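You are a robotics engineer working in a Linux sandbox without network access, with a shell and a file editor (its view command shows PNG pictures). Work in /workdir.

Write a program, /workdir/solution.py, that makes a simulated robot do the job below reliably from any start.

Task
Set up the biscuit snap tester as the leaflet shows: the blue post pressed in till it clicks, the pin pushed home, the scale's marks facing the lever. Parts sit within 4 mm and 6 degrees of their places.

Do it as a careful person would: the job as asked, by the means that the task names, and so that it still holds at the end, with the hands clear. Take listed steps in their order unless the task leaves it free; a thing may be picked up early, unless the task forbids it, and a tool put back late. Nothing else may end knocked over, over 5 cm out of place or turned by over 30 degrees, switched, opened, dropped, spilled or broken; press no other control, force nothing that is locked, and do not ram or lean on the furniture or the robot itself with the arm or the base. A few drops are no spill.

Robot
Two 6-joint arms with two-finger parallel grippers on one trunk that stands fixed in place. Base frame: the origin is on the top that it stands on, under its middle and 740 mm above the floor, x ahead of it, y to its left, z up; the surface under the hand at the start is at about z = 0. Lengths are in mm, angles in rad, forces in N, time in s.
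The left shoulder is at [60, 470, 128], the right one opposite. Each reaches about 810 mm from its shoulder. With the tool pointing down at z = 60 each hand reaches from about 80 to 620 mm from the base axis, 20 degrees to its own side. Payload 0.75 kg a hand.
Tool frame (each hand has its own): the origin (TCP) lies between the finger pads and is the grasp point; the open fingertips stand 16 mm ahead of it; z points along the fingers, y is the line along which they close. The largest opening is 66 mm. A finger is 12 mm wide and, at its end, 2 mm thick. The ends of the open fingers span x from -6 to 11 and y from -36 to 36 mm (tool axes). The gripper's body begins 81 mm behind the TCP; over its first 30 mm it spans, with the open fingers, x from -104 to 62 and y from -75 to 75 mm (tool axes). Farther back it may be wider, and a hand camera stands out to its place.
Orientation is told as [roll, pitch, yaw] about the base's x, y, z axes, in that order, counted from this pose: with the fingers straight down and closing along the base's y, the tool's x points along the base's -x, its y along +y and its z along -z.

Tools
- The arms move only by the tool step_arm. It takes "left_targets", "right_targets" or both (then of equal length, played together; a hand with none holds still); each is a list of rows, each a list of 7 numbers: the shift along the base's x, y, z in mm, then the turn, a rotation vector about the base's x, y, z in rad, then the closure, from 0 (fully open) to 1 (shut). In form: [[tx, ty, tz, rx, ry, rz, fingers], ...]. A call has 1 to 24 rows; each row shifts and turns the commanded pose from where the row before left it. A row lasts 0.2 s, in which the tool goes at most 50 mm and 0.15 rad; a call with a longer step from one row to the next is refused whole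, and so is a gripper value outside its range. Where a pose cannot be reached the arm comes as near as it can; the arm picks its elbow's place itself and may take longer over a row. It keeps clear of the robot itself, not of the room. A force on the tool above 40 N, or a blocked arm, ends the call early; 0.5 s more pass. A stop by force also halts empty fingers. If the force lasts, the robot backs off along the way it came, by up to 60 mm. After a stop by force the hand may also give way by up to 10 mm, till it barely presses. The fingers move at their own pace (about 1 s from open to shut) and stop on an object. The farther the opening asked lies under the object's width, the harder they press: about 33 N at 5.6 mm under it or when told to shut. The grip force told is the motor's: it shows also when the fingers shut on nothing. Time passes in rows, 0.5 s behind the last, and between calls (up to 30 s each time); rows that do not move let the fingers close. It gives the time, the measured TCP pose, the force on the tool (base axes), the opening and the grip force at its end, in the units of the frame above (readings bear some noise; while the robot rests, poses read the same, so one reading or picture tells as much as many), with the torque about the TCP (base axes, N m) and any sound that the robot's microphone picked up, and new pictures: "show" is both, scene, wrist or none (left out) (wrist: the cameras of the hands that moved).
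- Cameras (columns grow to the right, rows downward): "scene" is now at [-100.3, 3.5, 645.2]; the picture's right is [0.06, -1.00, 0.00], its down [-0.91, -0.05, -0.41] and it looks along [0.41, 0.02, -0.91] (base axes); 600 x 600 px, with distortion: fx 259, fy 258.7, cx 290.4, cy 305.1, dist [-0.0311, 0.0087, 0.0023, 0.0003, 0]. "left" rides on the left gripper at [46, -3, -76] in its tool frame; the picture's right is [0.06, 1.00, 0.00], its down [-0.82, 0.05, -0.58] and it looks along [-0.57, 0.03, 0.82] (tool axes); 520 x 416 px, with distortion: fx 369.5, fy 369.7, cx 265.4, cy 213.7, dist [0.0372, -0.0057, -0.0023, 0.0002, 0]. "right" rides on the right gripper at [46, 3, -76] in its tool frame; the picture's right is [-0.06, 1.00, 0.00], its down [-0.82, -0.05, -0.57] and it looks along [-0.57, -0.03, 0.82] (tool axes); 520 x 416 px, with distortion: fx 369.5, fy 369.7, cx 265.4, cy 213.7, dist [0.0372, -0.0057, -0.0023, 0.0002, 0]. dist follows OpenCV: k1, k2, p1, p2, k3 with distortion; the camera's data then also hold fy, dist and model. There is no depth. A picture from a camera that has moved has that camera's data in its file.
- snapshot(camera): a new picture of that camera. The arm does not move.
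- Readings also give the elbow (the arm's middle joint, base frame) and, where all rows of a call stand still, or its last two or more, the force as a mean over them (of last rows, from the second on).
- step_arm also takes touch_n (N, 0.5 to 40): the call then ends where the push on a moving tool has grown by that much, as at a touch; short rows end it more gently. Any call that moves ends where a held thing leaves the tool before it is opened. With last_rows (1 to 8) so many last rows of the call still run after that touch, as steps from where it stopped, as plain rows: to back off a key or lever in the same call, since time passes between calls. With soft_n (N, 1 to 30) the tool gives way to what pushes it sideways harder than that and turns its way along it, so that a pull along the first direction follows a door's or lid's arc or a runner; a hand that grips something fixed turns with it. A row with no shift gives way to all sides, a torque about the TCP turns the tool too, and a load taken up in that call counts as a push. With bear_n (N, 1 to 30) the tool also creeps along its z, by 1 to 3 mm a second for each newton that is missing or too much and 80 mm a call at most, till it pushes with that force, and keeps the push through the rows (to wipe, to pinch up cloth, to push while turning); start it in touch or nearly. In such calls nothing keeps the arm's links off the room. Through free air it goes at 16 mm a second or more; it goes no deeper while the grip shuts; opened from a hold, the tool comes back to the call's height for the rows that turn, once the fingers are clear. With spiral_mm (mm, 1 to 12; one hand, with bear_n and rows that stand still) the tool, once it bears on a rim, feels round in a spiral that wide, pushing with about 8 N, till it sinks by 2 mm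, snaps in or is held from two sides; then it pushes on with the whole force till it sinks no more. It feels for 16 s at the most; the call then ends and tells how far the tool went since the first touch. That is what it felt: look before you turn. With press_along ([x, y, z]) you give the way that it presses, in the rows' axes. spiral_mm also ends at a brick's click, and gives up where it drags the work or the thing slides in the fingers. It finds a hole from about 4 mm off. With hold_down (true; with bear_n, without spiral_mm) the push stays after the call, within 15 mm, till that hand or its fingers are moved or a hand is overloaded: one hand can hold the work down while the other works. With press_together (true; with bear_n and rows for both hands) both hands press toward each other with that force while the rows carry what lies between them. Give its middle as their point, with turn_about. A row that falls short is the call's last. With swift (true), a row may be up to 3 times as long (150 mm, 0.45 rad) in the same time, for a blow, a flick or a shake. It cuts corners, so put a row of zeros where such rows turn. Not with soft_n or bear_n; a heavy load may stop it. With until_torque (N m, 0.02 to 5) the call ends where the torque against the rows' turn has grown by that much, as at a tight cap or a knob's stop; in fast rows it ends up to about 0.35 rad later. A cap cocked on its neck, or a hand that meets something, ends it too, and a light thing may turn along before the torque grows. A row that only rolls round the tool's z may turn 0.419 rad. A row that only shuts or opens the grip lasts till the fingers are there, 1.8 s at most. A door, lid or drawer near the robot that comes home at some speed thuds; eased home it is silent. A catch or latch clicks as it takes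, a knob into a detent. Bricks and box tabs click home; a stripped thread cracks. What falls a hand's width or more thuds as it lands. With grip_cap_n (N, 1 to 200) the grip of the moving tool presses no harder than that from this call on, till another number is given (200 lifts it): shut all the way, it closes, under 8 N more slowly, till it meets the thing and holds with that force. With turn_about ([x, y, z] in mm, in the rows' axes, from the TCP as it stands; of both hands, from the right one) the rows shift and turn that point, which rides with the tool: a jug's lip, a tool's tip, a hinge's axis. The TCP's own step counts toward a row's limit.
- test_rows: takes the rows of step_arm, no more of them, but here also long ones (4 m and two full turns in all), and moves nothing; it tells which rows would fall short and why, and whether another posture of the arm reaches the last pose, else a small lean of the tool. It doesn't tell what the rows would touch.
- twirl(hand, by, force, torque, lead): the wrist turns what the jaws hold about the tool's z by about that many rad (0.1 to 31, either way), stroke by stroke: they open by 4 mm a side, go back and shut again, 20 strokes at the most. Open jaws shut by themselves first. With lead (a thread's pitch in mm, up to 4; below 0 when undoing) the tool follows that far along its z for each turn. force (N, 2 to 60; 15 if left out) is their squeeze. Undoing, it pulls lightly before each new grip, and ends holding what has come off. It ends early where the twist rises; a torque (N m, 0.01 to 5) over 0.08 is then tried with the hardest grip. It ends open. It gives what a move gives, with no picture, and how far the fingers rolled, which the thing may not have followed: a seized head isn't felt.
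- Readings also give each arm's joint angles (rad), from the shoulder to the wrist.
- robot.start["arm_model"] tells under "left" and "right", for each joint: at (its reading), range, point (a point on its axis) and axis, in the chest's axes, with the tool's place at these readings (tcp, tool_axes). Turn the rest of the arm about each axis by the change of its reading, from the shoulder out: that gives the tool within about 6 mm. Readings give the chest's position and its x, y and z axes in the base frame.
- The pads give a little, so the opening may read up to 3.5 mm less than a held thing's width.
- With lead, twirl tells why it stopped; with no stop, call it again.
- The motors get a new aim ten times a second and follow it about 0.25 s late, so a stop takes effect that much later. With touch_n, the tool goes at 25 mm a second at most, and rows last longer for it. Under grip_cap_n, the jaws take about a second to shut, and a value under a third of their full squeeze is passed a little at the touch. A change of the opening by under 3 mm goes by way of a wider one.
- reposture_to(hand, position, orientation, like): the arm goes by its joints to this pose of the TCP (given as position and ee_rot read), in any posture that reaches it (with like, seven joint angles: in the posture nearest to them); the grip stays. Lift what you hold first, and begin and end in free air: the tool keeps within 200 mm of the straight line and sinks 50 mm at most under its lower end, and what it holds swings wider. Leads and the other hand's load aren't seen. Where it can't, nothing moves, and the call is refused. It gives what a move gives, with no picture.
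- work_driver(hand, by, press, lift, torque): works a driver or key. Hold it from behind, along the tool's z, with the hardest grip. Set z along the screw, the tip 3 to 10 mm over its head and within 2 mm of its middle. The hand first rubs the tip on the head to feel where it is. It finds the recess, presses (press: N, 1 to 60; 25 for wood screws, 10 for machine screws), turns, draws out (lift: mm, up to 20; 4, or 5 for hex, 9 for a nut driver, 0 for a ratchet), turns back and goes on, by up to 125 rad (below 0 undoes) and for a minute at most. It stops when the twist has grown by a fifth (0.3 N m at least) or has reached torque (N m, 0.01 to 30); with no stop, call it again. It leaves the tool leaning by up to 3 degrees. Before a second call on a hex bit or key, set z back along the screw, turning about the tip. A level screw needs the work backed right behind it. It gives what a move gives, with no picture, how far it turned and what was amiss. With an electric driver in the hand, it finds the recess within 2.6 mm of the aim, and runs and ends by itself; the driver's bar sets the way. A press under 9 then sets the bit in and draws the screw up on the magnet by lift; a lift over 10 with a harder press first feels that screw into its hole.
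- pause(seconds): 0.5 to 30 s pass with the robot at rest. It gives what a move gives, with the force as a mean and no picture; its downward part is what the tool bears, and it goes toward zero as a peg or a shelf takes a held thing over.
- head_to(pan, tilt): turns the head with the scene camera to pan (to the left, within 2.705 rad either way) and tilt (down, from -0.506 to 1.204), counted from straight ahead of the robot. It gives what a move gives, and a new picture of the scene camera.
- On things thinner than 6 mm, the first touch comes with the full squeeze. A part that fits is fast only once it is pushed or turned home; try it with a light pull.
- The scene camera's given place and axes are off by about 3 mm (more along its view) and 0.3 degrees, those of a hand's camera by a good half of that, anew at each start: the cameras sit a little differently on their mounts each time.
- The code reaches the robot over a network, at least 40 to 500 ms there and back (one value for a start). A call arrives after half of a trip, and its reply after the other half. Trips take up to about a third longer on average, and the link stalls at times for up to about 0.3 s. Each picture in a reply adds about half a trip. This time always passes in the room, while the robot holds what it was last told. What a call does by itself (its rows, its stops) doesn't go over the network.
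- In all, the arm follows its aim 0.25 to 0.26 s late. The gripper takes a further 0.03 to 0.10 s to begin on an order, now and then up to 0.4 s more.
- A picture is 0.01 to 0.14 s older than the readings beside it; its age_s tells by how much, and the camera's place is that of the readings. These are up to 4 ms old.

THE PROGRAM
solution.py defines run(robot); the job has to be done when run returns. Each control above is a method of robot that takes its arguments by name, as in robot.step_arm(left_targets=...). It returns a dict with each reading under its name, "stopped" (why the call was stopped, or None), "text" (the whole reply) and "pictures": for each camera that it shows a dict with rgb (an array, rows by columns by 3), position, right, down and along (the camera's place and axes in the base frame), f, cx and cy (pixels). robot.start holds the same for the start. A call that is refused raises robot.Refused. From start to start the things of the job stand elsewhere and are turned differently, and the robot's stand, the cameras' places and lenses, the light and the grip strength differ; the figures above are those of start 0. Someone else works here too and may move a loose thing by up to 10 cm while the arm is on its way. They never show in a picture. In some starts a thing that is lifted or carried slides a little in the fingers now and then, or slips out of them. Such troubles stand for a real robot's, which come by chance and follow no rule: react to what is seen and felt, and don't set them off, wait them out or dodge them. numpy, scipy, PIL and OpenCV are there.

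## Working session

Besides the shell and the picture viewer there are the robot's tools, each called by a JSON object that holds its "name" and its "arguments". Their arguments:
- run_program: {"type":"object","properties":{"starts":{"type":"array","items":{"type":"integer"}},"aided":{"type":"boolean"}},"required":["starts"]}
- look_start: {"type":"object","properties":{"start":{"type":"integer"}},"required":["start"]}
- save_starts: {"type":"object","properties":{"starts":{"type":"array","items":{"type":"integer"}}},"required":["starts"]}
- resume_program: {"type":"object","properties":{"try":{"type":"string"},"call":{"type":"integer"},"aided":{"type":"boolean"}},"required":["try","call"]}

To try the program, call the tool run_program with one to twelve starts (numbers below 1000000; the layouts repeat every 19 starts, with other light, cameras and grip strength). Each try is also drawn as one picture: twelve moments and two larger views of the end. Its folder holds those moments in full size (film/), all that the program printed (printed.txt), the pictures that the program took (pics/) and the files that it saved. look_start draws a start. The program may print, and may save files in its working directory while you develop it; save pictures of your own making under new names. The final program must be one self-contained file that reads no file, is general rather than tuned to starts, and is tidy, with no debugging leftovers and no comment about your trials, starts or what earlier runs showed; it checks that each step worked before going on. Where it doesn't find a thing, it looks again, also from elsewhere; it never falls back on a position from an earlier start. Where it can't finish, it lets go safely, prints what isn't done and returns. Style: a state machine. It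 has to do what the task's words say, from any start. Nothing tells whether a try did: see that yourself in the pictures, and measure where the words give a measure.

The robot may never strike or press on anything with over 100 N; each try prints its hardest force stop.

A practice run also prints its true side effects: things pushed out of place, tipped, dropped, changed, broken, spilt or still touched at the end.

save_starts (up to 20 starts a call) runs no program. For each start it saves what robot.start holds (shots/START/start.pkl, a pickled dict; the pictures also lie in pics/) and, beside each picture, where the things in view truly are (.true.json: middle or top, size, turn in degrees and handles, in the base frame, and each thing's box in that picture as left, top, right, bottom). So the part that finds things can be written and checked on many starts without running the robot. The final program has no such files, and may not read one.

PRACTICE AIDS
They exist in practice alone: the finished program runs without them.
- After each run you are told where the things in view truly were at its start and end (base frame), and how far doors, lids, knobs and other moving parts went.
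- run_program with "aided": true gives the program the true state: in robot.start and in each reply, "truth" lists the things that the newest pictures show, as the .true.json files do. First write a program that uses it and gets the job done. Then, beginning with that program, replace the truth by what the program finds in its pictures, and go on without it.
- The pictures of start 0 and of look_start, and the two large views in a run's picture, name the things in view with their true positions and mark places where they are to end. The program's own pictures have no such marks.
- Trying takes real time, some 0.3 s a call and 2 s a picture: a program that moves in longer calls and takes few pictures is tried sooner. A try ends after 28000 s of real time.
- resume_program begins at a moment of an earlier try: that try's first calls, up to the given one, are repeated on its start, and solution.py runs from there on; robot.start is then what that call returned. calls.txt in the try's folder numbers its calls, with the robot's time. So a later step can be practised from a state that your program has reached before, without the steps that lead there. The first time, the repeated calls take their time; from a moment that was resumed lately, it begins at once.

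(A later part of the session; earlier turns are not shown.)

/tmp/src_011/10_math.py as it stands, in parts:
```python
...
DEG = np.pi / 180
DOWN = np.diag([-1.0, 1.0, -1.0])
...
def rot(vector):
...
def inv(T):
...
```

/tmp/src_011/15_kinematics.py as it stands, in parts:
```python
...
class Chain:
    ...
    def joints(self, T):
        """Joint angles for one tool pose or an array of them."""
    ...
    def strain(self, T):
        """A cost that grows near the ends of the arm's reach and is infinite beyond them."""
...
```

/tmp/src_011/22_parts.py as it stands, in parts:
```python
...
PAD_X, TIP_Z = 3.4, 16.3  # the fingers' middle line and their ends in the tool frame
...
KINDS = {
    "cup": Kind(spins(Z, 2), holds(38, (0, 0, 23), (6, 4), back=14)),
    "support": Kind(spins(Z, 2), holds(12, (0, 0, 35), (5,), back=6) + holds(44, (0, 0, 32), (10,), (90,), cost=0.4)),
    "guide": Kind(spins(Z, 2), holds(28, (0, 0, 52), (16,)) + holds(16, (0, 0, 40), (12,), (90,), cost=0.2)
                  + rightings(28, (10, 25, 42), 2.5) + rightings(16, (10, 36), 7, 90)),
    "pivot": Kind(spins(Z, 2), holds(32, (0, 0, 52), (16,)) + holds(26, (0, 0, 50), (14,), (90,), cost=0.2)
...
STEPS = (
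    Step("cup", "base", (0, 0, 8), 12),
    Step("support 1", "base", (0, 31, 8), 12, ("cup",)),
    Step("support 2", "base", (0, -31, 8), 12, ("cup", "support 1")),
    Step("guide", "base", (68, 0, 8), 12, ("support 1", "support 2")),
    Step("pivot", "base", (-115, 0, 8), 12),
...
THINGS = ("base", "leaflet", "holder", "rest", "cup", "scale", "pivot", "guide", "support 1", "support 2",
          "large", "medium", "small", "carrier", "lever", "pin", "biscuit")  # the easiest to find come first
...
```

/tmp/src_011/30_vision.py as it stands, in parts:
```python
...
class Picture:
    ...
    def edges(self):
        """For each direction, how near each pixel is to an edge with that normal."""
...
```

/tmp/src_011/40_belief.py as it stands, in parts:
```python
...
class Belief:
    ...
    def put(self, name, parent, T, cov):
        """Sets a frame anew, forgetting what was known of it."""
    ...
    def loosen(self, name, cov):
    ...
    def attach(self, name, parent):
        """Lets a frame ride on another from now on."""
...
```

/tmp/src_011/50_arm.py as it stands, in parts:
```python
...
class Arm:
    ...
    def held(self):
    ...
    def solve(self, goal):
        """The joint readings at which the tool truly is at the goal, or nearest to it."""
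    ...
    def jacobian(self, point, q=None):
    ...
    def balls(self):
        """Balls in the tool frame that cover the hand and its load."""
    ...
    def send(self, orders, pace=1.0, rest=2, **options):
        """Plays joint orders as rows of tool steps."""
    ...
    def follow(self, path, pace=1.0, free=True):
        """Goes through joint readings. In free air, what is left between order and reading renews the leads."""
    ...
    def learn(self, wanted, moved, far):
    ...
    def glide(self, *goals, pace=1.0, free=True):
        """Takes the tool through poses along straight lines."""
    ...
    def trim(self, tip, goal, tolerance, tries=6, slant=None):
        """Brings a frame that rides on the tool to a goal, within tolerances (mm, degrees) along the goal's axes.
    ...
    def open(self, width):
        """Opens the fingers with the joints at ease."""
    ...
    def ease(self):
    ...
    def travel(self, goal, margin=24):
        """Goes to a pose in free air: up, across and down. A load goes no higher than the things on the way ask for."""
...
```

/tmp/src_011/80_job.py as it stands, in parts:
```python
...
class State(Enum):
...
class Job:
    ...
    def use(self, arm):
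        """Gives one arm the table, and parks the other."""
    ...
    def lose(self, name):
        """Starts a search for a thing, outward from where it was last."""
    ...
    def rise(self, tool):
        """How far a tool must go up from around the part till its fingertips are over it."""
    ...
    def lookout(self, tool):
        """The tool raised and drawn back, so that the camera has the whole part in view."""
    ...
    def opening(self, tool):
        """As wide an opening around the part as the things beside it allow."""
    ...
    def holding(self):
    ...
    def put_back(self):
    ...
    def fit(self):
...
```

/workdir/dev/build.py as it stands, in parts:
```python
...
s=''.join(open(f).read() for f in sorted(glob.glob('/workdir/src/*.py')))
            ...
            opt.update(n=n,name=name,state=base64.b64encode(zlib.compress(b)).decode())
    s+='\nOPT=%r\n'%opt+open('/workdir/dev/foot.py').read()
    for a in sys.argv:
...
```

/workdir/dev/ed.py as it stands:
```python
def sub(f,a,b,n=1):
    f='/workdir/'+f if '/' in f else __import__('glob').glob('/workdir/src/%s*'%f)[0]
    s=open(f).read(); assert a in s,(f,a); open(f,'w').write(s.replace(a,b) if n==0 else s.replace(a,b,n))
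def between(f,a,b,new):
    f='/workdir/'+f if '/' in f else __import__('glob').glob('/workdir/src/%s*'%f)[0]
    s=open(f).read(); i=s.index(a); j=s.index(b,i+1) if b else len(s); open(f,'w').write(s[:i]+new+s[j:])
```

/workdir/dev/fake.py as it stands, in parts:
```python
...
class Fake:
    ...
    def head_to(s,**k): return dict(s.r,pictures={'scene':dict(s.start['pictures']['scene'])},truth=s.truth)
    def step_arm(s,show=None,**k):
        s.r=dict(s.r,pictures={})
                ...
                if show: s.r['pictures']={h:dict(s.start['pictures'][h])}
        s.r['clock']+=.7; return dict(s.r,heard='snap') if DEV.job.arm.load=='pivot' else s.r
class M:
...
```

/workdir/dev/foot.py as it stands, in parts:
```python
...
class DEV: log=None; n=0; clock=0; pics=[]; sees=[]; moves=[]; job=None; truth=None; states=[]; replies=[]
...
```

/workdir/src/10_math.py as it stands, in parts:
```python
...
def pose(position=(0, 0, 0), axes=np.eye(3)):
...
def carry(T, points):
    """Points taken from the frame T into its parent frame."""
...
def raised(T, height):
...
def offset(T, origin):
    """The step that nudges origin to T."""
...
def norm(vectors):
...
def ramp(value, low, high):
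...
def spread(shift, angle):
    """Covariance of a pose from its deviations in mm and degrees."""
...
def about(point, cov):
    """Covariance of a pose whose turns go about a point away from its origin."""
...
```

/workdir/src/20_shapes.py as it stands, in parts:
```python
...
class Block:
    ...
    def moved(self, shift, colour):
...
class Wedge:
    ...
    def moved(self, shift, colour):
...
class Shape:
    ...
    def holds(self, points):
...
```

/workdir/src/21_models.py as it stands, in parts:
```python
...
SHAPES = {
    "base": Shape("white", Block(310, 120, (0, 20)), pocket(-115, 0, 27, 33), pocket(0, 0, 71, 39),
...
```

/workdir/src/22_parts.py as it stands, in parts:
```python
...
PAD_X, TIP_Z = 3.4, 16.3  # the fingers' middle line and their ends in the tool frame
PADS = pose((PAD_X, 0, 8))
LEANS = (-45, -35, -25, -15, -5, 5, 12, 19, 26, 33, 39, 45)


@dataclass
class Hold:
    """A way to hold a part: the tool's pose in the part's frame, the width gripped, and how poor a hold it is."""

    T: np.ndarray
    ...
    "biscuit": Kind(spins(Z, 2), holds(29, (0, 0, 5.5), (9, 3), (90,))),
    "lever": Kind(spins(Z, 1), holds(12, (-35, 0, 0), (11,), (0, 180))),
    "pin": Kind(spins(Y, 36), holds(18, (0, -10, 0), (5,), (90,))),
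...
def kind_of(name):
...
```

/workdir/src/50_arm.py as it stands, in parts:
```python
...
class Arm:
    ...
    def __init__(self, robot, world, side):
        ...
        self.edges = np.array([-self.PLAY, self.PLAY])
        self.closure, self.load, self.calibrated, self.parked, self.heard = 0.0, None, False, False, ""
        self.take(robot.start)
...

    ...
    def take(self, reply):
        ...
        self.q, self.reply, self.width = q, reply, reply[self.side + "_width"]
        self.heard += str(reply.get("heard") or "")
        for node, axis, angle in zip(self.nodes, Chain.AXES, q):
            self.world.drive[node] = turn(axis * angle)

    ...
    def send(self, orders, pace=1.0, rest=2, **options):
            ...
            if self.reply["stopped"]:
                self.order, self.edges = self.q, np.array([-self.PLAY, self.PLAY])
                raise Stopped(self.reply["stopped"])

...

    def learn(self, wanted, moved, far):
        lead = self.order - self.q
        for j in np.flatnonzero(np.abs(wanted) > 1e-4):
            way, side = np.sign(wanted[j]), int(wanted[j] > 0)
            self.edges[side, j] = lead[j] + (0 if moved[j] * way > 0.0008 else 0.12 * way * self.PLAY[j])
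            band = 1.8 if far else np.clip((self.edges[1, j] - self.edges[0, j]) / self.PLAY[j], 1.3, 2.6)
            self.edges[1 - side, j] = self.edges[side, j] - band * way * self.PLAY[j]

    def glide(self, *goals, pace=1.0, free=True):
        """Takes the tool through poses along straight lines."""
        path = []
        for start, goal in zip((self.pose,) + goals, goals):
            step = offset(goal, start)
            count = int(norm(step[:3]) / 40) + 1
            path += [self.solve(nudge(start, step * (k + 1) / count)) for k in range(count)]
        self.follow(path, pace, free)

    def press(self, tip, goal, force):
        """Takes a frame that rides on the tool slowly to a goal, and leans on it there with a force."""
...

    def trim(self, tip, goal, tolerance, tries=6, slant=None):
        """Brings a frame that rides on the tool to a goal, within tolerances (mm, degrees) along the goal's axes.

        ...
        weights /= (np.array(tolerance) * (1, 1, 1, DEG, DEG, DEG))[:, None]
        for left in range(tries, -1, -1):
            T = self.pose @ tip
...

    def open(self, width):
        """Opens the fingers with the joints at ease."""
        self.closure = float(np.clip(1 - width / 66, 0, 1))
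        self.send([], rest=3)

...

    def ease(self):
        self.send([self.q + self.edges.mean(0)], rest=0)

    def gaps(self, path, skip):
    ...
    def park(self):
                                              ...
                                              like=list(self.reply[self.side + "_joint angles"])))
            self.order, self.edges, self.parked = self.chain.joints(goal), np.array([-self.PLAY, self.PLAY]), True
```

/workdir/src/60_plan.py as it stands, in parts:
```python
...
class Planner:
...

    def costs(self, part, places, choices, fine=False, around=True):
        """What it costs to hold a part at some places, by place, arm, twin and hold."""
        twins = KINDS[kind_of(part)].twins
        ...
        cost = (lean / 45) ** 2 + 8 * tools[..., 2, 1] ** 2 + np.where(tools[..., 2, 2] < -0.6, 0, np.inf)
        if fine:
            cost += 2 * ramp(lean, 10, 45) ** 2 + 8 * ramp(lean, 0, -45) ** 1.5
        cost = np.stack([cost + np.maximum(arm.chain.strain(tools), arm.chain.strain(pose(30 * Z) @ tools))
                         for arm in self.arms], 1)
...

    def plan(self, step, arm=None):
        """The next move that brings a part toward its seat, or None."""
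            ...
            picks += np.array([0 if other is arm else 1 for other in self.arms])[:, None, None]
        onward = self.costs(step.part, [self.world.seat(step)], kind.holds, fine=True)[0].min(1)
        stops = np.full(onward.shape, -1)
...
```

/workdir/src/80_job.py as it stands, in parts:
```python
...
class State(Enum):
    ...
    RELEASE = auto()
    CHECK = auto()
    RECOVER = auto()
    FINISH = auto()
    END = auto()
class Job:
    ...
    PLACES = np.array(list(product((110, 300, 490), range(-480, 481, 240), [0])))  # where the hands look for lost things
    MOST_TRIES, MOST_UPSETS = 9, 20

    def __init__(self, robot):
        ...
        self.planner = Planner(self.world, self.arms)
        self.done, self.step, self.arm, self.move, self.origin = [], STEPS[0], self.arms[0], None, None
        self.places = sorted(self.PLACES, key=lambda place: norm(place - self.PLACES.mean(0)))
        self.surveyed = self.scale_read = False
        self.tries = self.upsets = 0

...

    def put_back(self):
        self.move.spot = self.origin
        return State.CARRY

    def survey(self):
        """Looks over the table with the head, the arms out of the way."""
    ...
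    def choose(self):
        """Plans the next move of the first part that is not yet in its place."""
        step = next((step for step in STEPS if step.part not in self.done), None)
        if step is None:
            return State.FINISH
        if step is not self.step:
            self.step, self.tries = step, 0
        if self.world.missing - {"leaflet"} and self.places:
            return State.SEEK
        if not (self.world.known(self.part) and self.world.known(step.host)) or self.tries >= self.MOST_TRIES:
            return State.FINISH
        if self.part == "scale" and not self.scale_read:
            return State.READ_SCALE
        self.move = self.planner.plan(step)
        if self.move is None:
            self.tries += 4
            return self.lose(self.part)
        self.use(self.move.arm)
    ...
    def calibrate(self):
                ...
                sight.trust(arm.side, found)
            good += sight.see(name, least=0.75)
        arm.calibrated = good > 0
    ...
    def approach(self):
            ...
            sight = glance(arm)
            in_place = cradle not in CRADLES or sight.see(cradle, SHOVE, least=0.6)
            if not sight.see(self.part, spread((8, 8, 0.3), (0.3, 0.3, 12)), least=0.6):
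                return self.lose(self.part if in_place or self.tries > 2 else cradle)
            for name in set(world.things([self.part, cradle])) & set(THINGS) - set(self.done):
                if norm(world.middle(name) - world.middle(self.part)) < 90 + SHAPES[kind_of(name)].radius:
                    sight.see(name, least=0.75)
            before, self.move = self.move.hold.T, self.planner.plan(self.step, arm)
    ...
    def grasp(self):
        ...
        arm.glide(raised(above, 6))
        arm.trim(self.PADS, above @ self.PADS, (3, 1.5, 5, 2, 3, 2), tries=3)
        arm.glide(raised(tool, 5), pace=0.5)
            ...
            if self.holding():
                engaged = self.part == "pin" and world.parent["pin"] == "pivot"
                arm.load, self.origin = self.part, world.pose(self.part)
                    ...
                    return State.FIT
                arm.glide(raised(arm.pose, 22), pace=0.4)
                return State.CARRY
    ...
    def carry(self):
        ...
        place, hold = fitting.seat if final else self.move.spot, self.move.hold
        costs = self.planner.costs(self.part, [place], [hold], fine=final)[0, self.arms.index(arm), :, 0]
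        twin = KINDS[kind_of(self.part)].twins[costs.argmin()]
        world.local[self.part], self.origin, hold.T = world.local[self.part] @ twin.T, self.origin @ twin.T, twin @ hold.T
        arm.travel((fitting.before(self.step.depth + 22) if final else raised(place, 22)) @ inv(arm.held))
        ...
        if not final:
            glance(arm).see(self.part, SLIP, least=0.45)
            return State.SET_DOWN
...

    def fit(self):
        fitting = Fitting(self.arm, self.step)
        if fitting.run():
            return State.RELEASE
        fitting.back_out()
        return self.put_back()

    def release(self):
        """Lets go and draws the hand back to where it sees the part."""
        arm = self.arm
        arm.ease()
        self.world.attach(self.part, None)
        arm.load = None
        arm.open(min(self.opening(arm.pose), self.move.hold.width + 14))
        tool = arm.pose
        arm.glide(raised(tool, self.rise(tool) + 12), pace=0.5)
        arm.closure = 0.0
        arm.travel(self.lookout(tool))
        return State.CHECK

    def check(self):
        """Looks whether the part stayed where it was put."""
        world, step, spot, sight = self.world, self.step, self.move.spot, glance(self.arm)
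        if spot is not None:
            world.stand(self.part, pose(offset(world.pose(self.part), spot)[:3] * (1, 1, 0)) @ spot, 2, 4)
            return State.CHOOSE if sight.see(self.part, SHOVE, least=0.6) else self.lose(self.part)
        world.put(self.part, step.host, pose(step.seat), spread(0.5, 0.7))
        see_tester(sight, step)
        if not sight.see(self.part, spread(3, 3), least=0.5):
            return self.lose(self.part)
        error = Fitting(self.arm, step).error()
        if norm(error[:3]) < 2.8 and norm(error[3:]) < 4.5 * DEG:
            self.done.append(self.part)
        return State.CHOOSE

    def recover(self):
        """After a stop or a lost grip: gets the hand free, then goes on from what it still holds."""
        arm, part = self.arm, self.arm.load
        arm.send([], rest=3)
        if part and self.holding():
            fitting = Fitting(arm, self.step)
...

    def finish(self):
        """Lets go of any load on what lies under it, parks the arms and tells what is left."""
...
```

View /workdir/pics/m.png

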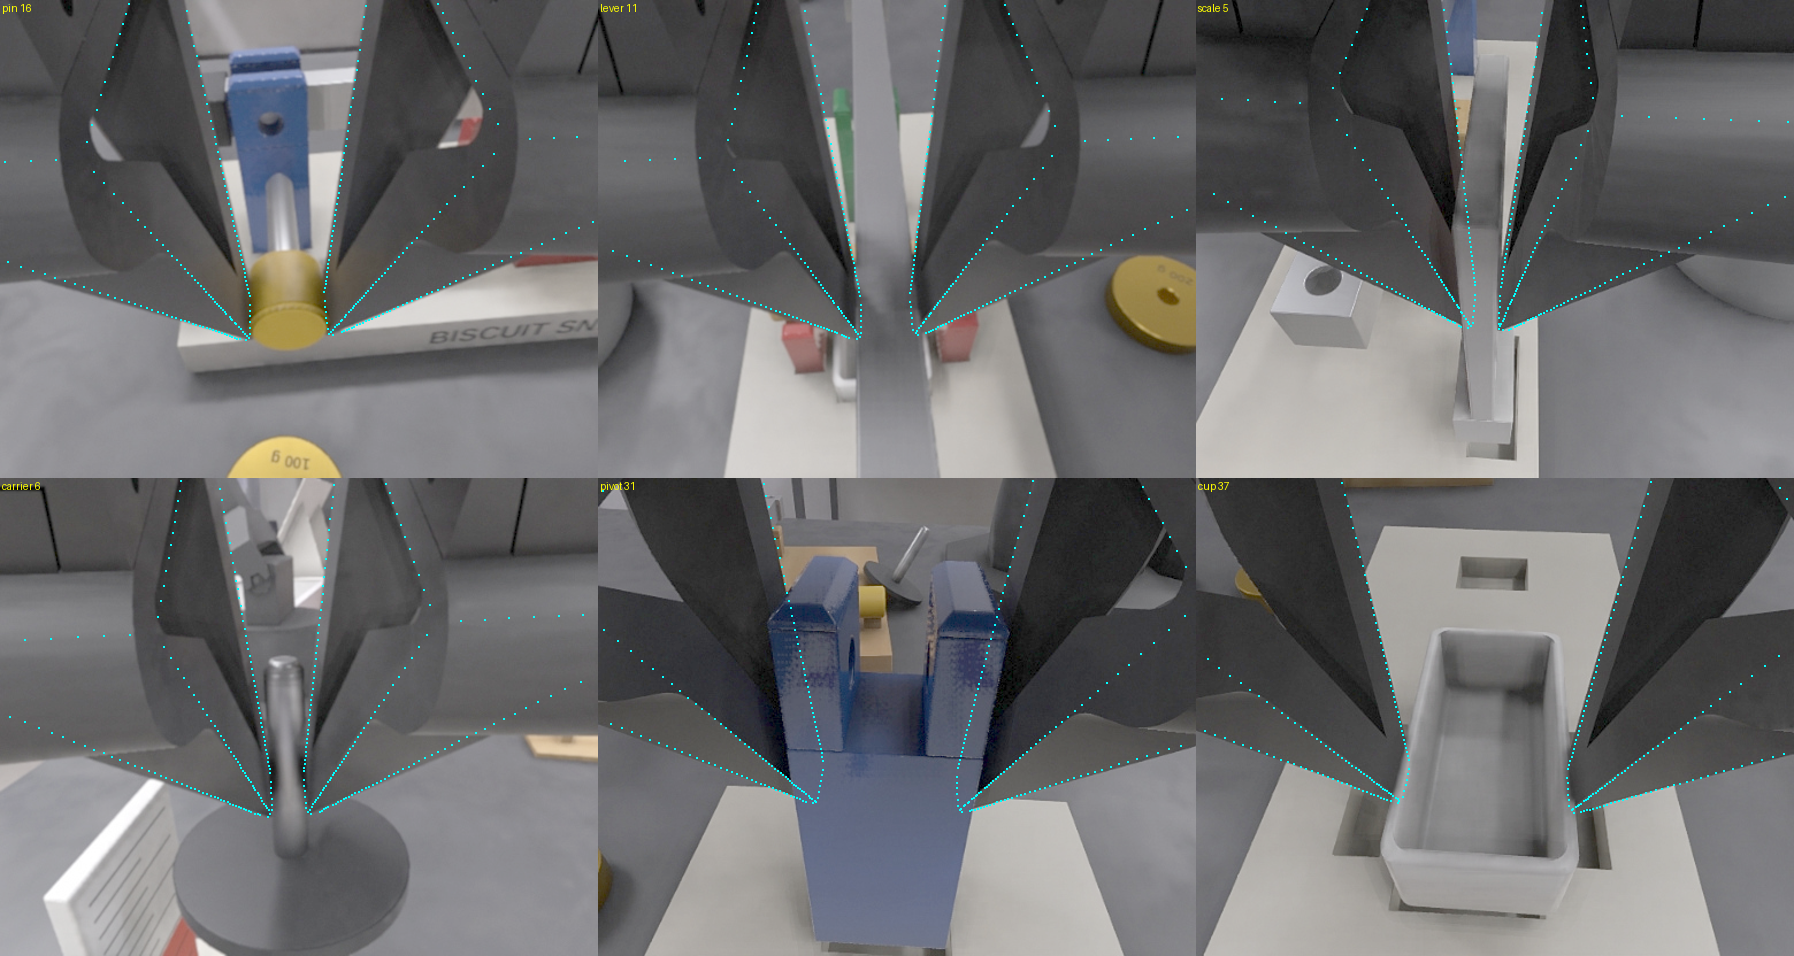

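```bash
cd /workdir; cat > /tmp/e.py <<'E'
import sys; sys.path.insert(0,'/workdir/dev')
from ed import *
# ---- arm
sub('50','''self.closure, self.load, self.calibrated, self.parked, self.heard = 0.0, None, False, False, ""''','''self.closure, self.load, self.calibrated, self.parked = 0.0, None, False, False''')
sub('50','''        self.heard += str(reply.get("heard") or "")
''','''        self.world.hear(reply.get("heard"))
''')
sub('50','''                self.order, self.edges = self.q, np.array([-self.PLAY, self.PLAY])
''','''                self.order = self.q
''')
between('50','    def learn','    def glide','''    def learn(self, wanted, moved, far):
        for j in np.flatnonzero(np.abs(wanted) > 1e-4):
            way, side, play = np.sign(wanted[j]), int(wanted[j] > 0), self.PLAY[j]
            miss, most = self.order[j] - self.q[j] - self.edges[side, j], 0.5 * play + 0.005
            if far:
                own = other = 0.85 * miss
            elif moved[j] * way > 0.0008:
                own, other = np.clip(miss, -most, most) * np.array([0.6, 0.35])
            else:
                own, other = np.clip(miss + 0.12 * way * play, -0.7 * most, 0.7 * most) * np.array([1, 0.4])
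            band = np.clip(self.edges[1, j] - self.edges[0, j] + way * (own - other), 1.4 * play, 2.4 * play)
            self.edges[side, j] += own
            self.edges[1 - side, j] = self.edges[side, j] - way * band

''')
between('50','    def press','    def trim','''    def give(self, point, force):
        """How much farther the joints must be ordered to lean on a point with a force."""
        return self.jacobian(point)[:3].T @ force / self.STIFFNESS

    def press(self, tip, goal, force=0 * Z):
        """Takes a frame that rides on the tool slowly to a goal, and leans on it there with a force."""
        self.follow([self.solve(goal @ inv(tip)) + self.give(goal[:3, 3], force)], pace=0.12, free=False)

''')
between('50','    def trim','        for left in range','''    def trim(self, tip, goal, tolerance, tries=6):
        """Brings a frame that rides on the tool to a goal, within tolerances (mm, degrees) along the goal's axes.

        Joints that would have to turn back are left still where the others can do their work.
        """
        weights = np.kron(np.eye(2), goal[:3, :3].T) / (np.array(tolerance) * (1, 1, 1, DEG, DEG, DEG))[:, None]
''')
sub('50','''    def ease(self):
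        self.send([self.q + self.edges.mean(0)], rest=0)
''','''    def ease(self, force=0 * Z):
        """Takes all strain but this force off the joints."""
        self.send([self.q + self.edges.mean(0) + self.give(self.pose[:3, 3], force)], rest=0)
''')
sub('50','''        """Opens the fingers with the joints at ease."""
''','')
sub('50','''self.order, self.edges, self.parked = self.chain.joints(goal), np.array([-self.PLAY, self.PLAY]), True''','''self.order, self.parked = self.chain.joints(goal), True''')
# ---- plan
sub('60','''    def costs(self, part, places, choices, fine=False, around=True):
        """What it costs to hold a part at some places, by place, arm, twin and hold."""''','''    def costs(self, part, places, choices, step=None, around=True):
        """What it costs to hold a part at some places, or to do a step there, by place, arm, twin and hold."""''')
sub('60','''        if fine:
            cost += 2 * ramp(lean, 10, 45) ** 2 + 8 * ramp(lean, 0, -45) ** 1.5
        cost = np.stack([cost + np.maximum(arm.chain.strain(tools), arm.chain.strain(pose(30 * Z) @ tools))''','''        hover = 30 * Z
        if step:
            cost += 2 * ramp(lean, 10, 45) ** 2 + 8 * ramp(lean, 0, -45) ** 1.5
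            hover = places[0][:3, :3] @ step.way * -(step.depth + 10)
        cost = np.stack([cost + np.maximum(arm.chain.strain(tools), arm.chain.strain(pose(hover) @ tools))''')
sub('60','kind.holds, fine=True)','kind.holds, step)')
sub('60','''    def plan(self''','''    def parking(self, part, arm, hold):
        """The best spot for setting down a held part, or None."""
        spots, tight = self.spots(part)
        costs = self.costs(part, spots, [hold], around=False)[:, self.arms.index(arm)].min((1, 2))
        costs += tight + norm(spots[:, :3, 3] - self.world.middle(part)) / 300
        return next((spot for spot in spots[np.argsort(costs)[:200]]
                     if self.costs(part, [spot], [hold])[0, self.arms.index(arm)].min() < 5), None)

    def plan(self''')
sub('22','holds(12, (-35, 0, 0), (11,), (0, 180))','holds(12, (-14, 0, 0), (11,), (0, 180))')
E
python3 /tmp/e.py
cat > src/78_fit.py <<'E'
# ---------------------------------------------------------------- seating a part

class Fitting:
    """The last millimetres of a step: the held part is lined up by sight and eased into its seat."""

    def __init__(self, arm, step):
        self.arm, self.world, self.step, self.kind = arm, arm.world, step, kind_of(step.part)

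    @property
    def seat(self):
        return self.world.seat(self.step)

    def error(self, tip=np.eye(4)):
        """Where a frame on the part lies, and how it is turned, in the frame of the seat."""
        return offset(inv(self.seat) @ self.world.pose(self.step.part) @ tip, np.eye(4))

    def short(self):
        """How far the part still is from its seat, along its way in."""
        return -self.error()[:3] @ self.step.way

    def engaged(self, depth=-1.0):
        """Whether the part is this deep on its way in, so that it can only go on or back."""
        return self.short() < self.step.depth - depth and norm(np.cross(self.error()[:3], self.step.way)) < 12

    def before(self, short, aside=(0, 0, 0)):
        return self.seat @ pose(aside - short * np.array(self.step.way))

    def look(self):
        """Whether the tester shows where it is believed. The part's place in the fingers is renewed too."""
        sight = glance(self.arm)
        sight.see_load(self.arm)
        return sight.see_laden("base", self.step.marks, least=0.55)

    def line_up(self, short, tolerance, tries=6, aside=(0, 0, 0), tip=np.eye(4)):
        return self.arm.trim(self.arm.held @ tip, self.before(short, aside) @ tip, tolerance, tries)

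    def advance(self, short, stride, aside=(0, 0, 0)):
        """Whether the part goes on to this distance from its seat, in strides and without force."""
        stalls = 0
        while self.short() > short + 1.2 and stalls < 3:
            start = self.short()
            wanted = min(stride, start - short)
            self.arm.press(self.arm.held, self.before(start - wanted, aside), 0.4 * stalls * self.seat[:3, :3] @ self.step.way)
            stalls += start - self.short() < 0.3 * wanted
        return stalls < 3

    def back_out(self):
        self.arm.ease()
        way = self.seat[:3, :3] @ self.step.way
        for _ in range(8):
            left = self.step.depth + 7 - self.short()
            if left > 2:
                self.arm.press(np.eye(4), pose(-way * min(left, 12)) @ self.arm.pose)

    def run(self):
        """Whether the part went in far enough to let go of it."""
        way_in = {"biscuit": self.lay_biscuit, "lever": self.lay_lever, "pin": self.push_pin,
                  "large": self.thread, "medium": self.thread, "small": self.thread}.get(self.kind, self.plug)
        for attempt in range(5 if way_in == self.plug else 2):
            if attempt or (way_in == self.plug and self.engaged()):
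                self.back_out()
            if way_in(attempt):
                return True
            if self.step.host != "base" and not self.world.clicked:
                break
        return False

    def plug(self, attempt):
        """Tilted and set off, the part dips one corner into its pocket, slides to the pocket's corner and rights itself."""
        arm, depth, light = self.arm, self.step.depth, self.kind == "carrier"
        way = -np.sign(carry(inv(self.seat), self.world.pose(arm.camera)[:3, 3]))
        way *= ((1, 1, 0), (1, 1, 0), (1, -1, 0), (-1, 1, 0), (-1, -1, 0))[attempt]
        foot, swing = (np.array([2.8, 2.8, 0]), 20) if light else (SHAPES[self.kind].high * (1, 1, 0), 0.5)
        tip, inset = pose(way * foot), min(2.2, 0.4 * foot[:2].min())
        tilt = np.cross(Z, way * np.minimum(np.where(foot < foot.max(), 1.75, 1.25) / (foot + 0.01), 9 * DEG))

        def aim(inset, sunk, share=1.0):
            return self.seat @ tip @ pose((depth - sunk) * Z - inset * way, rot(share * tilt))

        def lean(goal, sideways, down):
            arm.press(arm.held @ tip, goal, self.seat[:3, :3] @ (sideways * way - down * Z) * (0.35 if light else 1))

        def sunk():
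            return depth - self.error(tip)[2]

        def gaps():
            return (foot - self.error(tip)[:3] * way)[:2]

        arm.trim(arm.held @ tip, aim(inset, -7), (1.5, 1.5, 2, 1.2, 1.2, 2 * swing), 3)
        self.look()
        arm.trim(arm.held @ tip, aim(inset, -3), (0.9, 0.9, 1.5, 1.2, 1.2, swing), 5)
        for down in (0.3, 1):
            if sunk() < min(1.6, 0.2 * foot[:2].min()):
                lean(aim(inset, 3.5), 0, down)
        for sideways in (0.5, 1.2):
            if gaps().max() > 0.2 and gaps().min() > -1.2:
                lean(aim(-0.5, 3.5), sideways, 1.2)
        if gaps().min() < -1.2 and sunk() < 0.8:
            return False
        for k in range(6):
            deeper = min(sunk() + 3, depth)
            lean(aim(-0.5, deeper, min(ramp(deeper, 9, 2), ramp(k, 3, 0))), 0.8 * ramp(sunk(), 8, 3), 1 + 0.6 * k)
            if self.short() < 0.8 + light or (k >= 2 and sunk() < 2.5):
                break
        for down in (2, 3, 0):
            self.look()
            if sunk() < 3 or not down or (self.short() < 1.2 + light and norm(self.error()[3:5]) < 2.5 * DEG):
                break
            lean(aim(0, depth, 0), 0, down)
        if self.short() > depth - 5 or norm(self.error()[3:5]) > 4 * DEG:
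            return False
        for force in (6, 10, 14, 18):
            if self.kind == "pivot" and not self.world.clicked:
                arm.press(arm.held, self.seat, -force * Z)
        return True

    def lay_biscuit(self, _):
        self.line_up(self.step.depth + 5, (1, 1.5, 2, 1.5, 2, 1.5), 3)
        self.look()
        self.line_up(self.step.depth + 2, (0.6, 1, 1.2, 1, 2, 0.8))
        self.line_up(1, (0.9, 1.5, 1, 1.2, 3, 1.2), 3)
        return self.short() < 4

    def lay_lever(self, _):
        """The lever sinks into the slots with its counterweight well clear of the post, then slides up to it."""
        if not self.engaged(12):
            aside = (-5, 0, 0)
            self.line_up(self.step.depth + 8, (2, 1, 2, 1.5, 1, 0.6), 3, aside)
            self.look()
            self.line_up(self.step.depth + 4, (1.5, 0.6, 1.5, 1.2, 0.7, 0.3), 6, aside)
            if not self.advance(12, 6, aside):
                return False
            self.look()
            self.advance(1.5, 6, aside)
        for _ in range(6):
            off = self.error()[0]
            if abs(off - 0.1) > 0.6:
                self.arm.press(self.arm.held, self.before(min(self.short(), 1.5), X * np.clip(0.1, off - 3, off + 3)))
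        return self.short() < 6

    def push_pin(self, _):
        """The pin bears slightly down on the post, so as not to lift it, and is wiggled where it sticks."""
        tip, stalls = pose(38 * Y), 0
        if not self.engaged(4):
            self.line_up(self.step.depth + 8, (1, 2, 1, 1, 10, 1), 4, tip=tip)
            self.look()
            self.line_up(self.step.depth + 3, (0.5, 1.5, 0.5, 0.8, 10, 0.8), 7, tip=tip)
        while self.short() > 0.4 and stalls < (2 if self.short() < 2 else 7) and self.world.clicked:
            start = self.short()
            wanted, wiggle = min(6, start + 1), bool(stalls) * rot(2.2 * stalls * Y) @ X
            self.arm.press(self.arm.held, self.before(start - wanted, 0.5 * wiggle - 0.3 * Z * self.engaged(4)),
                           self.seat[:3, :3] @ (0, 0.5 + 0.4 * stalls, 0))
            stalls += start - self.short() < 0.3 * wanted
        self.look()
        return self.short() < 11

    def thread(self, _):
        if not self.engaged(4):
            self.line_up(self.step.depth + 7, (1.2, 1.2, 2, 1.5, 1.5, 15), 3)
            self.look()
            self.line_up(self.step.depth + 2.5, (0.6, 0.6, 1.5, 1.5, 1.5, 15))
        if not self.advance(self.step.depth - 7, 3.5):
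            return False
        self.advance(0.8, 7)
        return self.short() < 6

E
cat > /tmp/e.py <<'E'
import sys; sys.path.insert(0,'/workdir/dev')
from ed import *
sub('80','''    CHECK = auto()
''','''    CHECK = auto()
    PRESS_POST = auto()
''')
sub('80','''    PADS = pose((PAD_X, 0, 8))
''','')
sub('80','self.PADS','PADS',0)
sub('80','self.done, self.step, self.arm, self.move, self.origin = [], STEPS[0], self.arms[0], None, None','self.done, self.step, self.arm, self.move = [], STEPS[0], self.arms[0], None')
sub('80','self.tries = self.upsets = 0','self.tries = self.upsets = self.presses = 0')
sub('80','MOST_TRIES, MOST_UPSETS = 9, 20','MOST_TRIES, MOST_UPSETS, MOST_PRESSES = 10, 20, 3')
between('80','    def put_back','    def survey','''    def put_back(self):
        self.move.spot = self.planner.parking(self.part, self.arm, self.move.hold)
        return State.FINISH if self.move.spot is None else State.CARRY

''')
sub('80','''        step = next((step for step in STEPS if step.part not in self.done), None)
        if step is None:
            return State.FINISH
        if step is not self.step:
            self.step, self.tries = step, 0
        if self.world.missing - {"leaflet"} and self.places:
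            return State.SEEK
''','''        if self.world.missing - {"leaflet"} and self.places:
            return State.SEEK
        if "pivot" in self.done and not self.world.clicked:
            return State.PRESS_POST if self.presses < self.MOST_PRESSES and self.world.known("pivot") else State.FINISH
        step = next((step for step in STEPS if step.part not in self.done), None)
        if step is None:
            return State.FINISH
        if step is not self.step:
            self.step, self.tries = step, 0
''')
sub('80','good += sight.see(name, least=0.75)','good += sight.see_laden(name, world.riders(name), least=0.72)')
sub('80','sight.see(cradle, SHOVE, least=0.6)','sight.see_laden(cradle, world.riders(cradle))')
sub('80','''            for name in set(world.things([self.part, cradle])) & set(THINGS) - set(self.done):
                if norm(world.middle(name) - world.middle(self.part)) < 90 + SHAPES[kind_of(name)].radius:
''','''            for name in set(world.things([self.part, cradle, *self.done])) & set(THINGS):
                if norm(world.middle(name) - world.middle(self.part)) < 90 + SHAPES[kind_of(name)].radius:
''')
between('80','''                engaged = self.part == "pin"''','''                arm.glide(raised(arm.pose, 22)''','''                arm.load = self.part
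                world.attach(self.part, arm.side)
                world.loosen(self.part, about(PADS[:3, 3] - arm.held[:3, 3], spread((0.5, 0.7, 0.4), (1.2, 1.0, 1.5))))
                if Fitting(arm, self.step).engaged():
                    self.move.spot = None
                    return State.FIT
''')
sub('80','[hold], fine=final)','[hold], self.step if final else None)')
sub('80','''world.local[self.part], self.origin, hold.T = world.local[self.part] @ twin.T, self.origin @ twin.T, twin @ hold.T''','''world.local[self.part], hold.T = world.local[self.part] @ twin.T, twin @ hold.T''')
sub('80','glance(arm).see(self.part, SLIP, least=0.45)','glance(arm).see_load(arm)')
between('80','    def fit','    def finish','''    def fit(self):
        fitting = Fitting(self.arm, self.step)
        if fitting.run():
            return State.RELEASE
        fitting.back_out()
        fitting.look()
        return State.RELEASE if fitting.engaged(5) else self.put_back()

    def release(self):
        """Lets go and draws the hand back to where it sees the part."""
        arm = self.arm
        arm.ease(-3 * Z * (self.part == "pivot" and self.world.clicked))
        self.world.attach(self.part, None)
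        arm.load = None
        arm.open(min(self.opening(arm.pose), self.move.hold.width + 14))
        tool = arm.pose
        arm.glide(raised(tool, self.rise(tool) + 12), pace=0.5)
        arm.closure = 0.0
        side = None
        if self.part == "lever":  # its place along its length shows only from the side
            T = self.world.pose("lever")
            side = viewpoint(arm, carry(T, -90 * X), 190, 0, (T[:3, 0], -T[:3, 0]))
        arm.travel(self.lookout(tool) if side is None else side)
        return State.CHECK

    def check(self):
        """Looks whether the part stayed where it was put."""
        world, step, spot, sight = self.world, self.step, self.move.spot, glance(self.arm)
        if spot is not None:
            world.stand(self.part, pose(offset(world.pose(self.part), spot)[:3] * (1, 1, 0)) @ spot, 2, 4)
            return State.CHOOSE if sight.see(self.part, SHOVE, 6 * SHOVE, least=0.6) else self.lose(self.part)
        fitting = Fitting(self.arm, step)
        loose = {"lever": X, "pin": Y}.get(self.part, 0 * X)  # the way in which nothing but the hand has placed it
        world.put(self.part, step.host, pose(step.seat + loose * fitting.error()[:3]), spread(0.5 + 2 * loose, 0.7))
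        sight.see_laden("base", step.marks)
        if not sight.see(self.part, spread(3, 3), spread((4, 4, 12), 6), least=0.5):
            return self.lose(self.part)
        error = fitting.error()
        if norm(error[:3]) < 2.8 and abs(error[:3] @ loose) < 1.5 and norm(error[3:]) < 4.5 * DEG:
            self.done.append(self.part)
        return State.CHOOSE

    def press_post(self):
        """Presses on the blue post with the shut fingers till its catch takes."""
        world, self.presses = self.world, self.presses + 1
        costs = self.planner.costs("pivot", [world.pose("pivot")], PRESSES)[0]
        if np.isinf(costs.min()):
            return State.FINISH
        a, twin, k = np.unravel_index(costs.argmin(), costs.shape)
        self.use(self.arms[a])
        arm, tool = self.arm, KINDS["pivot"].twins[twin] @ PRESSES[k].T
        if not arm.calibrated:
            return State.CALIBRATE
        arm.travel(raised(world.pose("pivot") @ tool, 40))
        sight = glance(arm)
        if not (sight.see("base", SHOVE) and sight.see("pivot", spread((1, 1, 8), 3))):
            return self.lose("base")
        top, arm.closure = world.pose("pivot") @ tool @ TIPS, 0.97
        arm.trim(TIPS, raised(top, 4), (2, 2, 2, 3, 3, 5), 4)
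        for force in (0.5, 2, 3, 4, 6, 9, 13):
            if not world.clicked:
                arm.press(TIPS, raised(top, min((arm.pose @ TIPS - top)[2, 3] - 3, 0)), -force * Z)
        arm.glide(raised(arm.pose, 30), pace=0.4)
        arm.closure, self.presses = 0.0, 0 if world.clicked else self.presses
        return State.CHOOSE

    def recover(self):
        """After a stop or a lost grip: gets the hand free, then goes on from what it still holds."""
        arm, part = self.arm, self.arm.load
        arm.ease()
        if part and self.holding():
            fitting = Fitting(arm, self.step)
            self.tries += 1
            if fitting.engaged(5):
                return State.RELEASE
            if fitting.engaged(-7):
                fitting.back_out()
            arm.glide(raised(arm.pose, 20), pace=0.4)
            return State.CARRY if self.tries % 3 else self.put_back()
        if part:
            self.world.attach(part, None)
            arm.load = None
        arm.open(arm.width + 10)
        arm.glide(raised(arm.pose, max(120 - lowest(arm.pose, arm.balls()), 20)), pace=0.5)
        arm.closure = 0.0
        return self.lose(part) if part else State.CHOOSE

''')
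sub('22','PADS = pose((PAD_X, 0, 8))','PADS, TIPS = pose((PAD_X, 0, 8)), pose((PAD_X, 0, TIP_Z))')
sub('22','''

@dataclass
class Step:''','''PRESSES = holds(2, (0, 11.4, 87), (0,), (90, 270))  # the shut fingers on a prong of the blue post


@dataclass
class Step:''')
sub('dev/fake.py','    def step_arm','''    def reposture_to(s,hand,position,orientation,like):
        s.cmd[hand]=pose(position,DOWN); return s.step_arm(**{hand+'_targets':[[0.]*7]})
    def step_arm''')
sub('dev/fake.py',"if DEV.job.arm.load=='pivot' else s.r","if DEV.job.arm.load=='pivot' or DEV.job.arm.closure==.97 else dict(s.r,heard='pop') if DEV.job.arm.load=='scale' else s.r")
E
python3 /tmp/e.py; python3 dev/build.py truth; export OMP_NUM_THREADS=1 OPENBLAS_NUM_THREADS=1; time python3 dev/fake.py 8; grep -A12 PRESS_POST /tmp/fk/log.txt | cut -c1-150 | head -20
```

```text
2078 lines
Not done: pin, scale, carrier, large, medium, small
calls 300 pics 73 sim 515.4999999999859 cpu 44 real 44
real	0m45.010s
user	0m38.164s
sys	0m5.464s
```

```bash
cd /workdir; tail -12 /tmp/fk/log.txt | cut -c1-150; cat dev/pl.py
```

```text
 293   505    see#218 p70 base  sc 0.95 sur 0 len 341 [0. 0. 0. 0. 0. 0.] 0.0s
 293   505    see#219 p70 pin  sc 0.95 sur 0 len 192 [0. 0. 0. 0. 0. 0.] 0.0s
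 293   505   seat [0.  4.1 0.  0.  0.  0. ]
 293   505 CHOOSE pin left
 293   505 SEEK pin left
 295   508    search p71 rest False 0.00  up 1.00 0.5s
 295   508    search p71 pin False 0.23  up 1.00 0.4s
 295   508 SURVEY pin left
 298   513 CHOOSE pin left
 298   513 FINISH pin left
 299   514   open 76.0 66.0
 300   515   open 76.0 66.0
from lib import *
import json
class A:
    def __init__(s,side): s.side=side; s.chain=Chain((60,470 if side=='left' else -470,128))
def truth_world(T,w):
    k=0
    for t in T:
        n,W=tpose(t)
        if n=='support': k+=1; n='support %d'%k
        if t['tilt']>80:
            W=turn(Z*(-97 if n=='pivot' else t['yaw'])*DEG)@RESTS[n][1]; W[:2,3]+=np.array(t['centre'][:2])-carry(W,SHAPES[n].middle)[:2]
        w.stand(n,W,1,1)
if __name__=='__main__':
  for s in (map(int,sys.argv[1:]) if len(sys.argv)>1 else range(19)):
    w=World(); truth_world(json.load(open(f'shots/{s}/pics/000_scene.true.json'))['things'],w)
    arms=[A('left'),A('right')]
    for a in arms: w.put('stand '+a.side,None,pose(a.chain.shoulder*[1,1,0]),spread(0,0))
    P=Planner(w,arms); out=[]; t0=time.time()
    for st in STEPS:
        txt=st.part[:3]+':'
        for i in range(4):
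            m=P.plan(st)
            if m is None: txt+='NONE'; break
            T=w.pose(st.part)@m.hold.T; lean=np.arctan2(-T[2,0],-T[2,2])/DEG
            txt+='%s%.0f(%.1f)'%(m.arm.side[0].upper(),lean,m.cost)
            if m.spot is None: break
            w.stand(st.part,m.spot,1,1); txt+='>[%d,%d]'%tuple(m.spot[:2,3])
        w.put(st.part,st.host,pose(st.seat),spread(1,1))
        if m is None or i or m.cost>1.5: out.append(txt)
    print(s,'%.0fs'%(time.time()-t0),' '.join(out))
```

```bash
cd /workdir; cat > /tmp/e.py <<'E'
import sys; sys.path.insert(0,'/workdir/dev')
from ed import *
sub('80','abs(error[:3] @ loose) < 1.5','error[:3] @ loose > -1.5')
sub('dev/fake.py','match=M','''match=M
_pp=Fitting.push_pin
def pp(s,a): _pp(s,a); s.line_up(0,(.5,.5,.5,1,10,1)); return True
Fitting.push_pin=pp''')
E
python3 /tmp/e.py; python3 dev/build.py truth; export OMP_NUM_THREADS=1 OPENBLAS_NUM_THREADS=1; (python3 dev/pl.py > /tmp/pl.txt 2>&1 &) ; python3 dev/fake.py 8; grep -A12 PRESS_POST /tmp/fk/log.txt | cut -c1-150 | head -14; sleep 45; cat /tmp/pl.txt
```

```text
2078 lines
The tester is set up.
calls 380 pics 87 sim 671.9000000000107 cpu 32 real 33
 264   465 PRESS_POST scale left
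 269   478    see#210 p65 base  sc 0.95 sur 0 len 265 [0. 0. 0. 0. 0. 0.] 0.0s
 269   478    see#211 p65 pivot  sc 0.95 sur 0 len 777 [0. 0. 0. 0. 0. 0.] 0.0s
 270   480   !! step_arm None {'heard': 'snap'} []
 270   480   trim 1 calls 0.7 [ -7.4   0.2 -35.1  -0.    0.   -0. ] -> [ 1.4  0.  -0.7  0.   0.9 -0. ]
 271   482   !! step_arm None {'heard': 'snap'} []
 271   482 CHOOSE scale right
 271   482   plan carrier right w 8 lean 12 cost 0.3 [ 238.8 -406.1   41. ] spot None
 271   482 APPROACH carrier right
 274   490    see#212 p66 carrier  sc 0.95 sur 0 len 660 [0. 0. 0. 0. 0. 0.] 0.0s
 274   490   plan carrier right w 8 lean 12 cost 0.3 [ 238.8 -406.1   41. ] spot None
 274   490 GRASP carrier right
 276   493   trim 1 calls 0.1 [-1.2  0.1 -5.9 -0.   0.   0. ] -> [-0.  -0.1 -0.2  0.1 -0.   0. ]
```

```bash
cd /workdir; sleep 20; cat /tmp/pl.txt; python3 dev/build.py
```

```text
2078 lines
```

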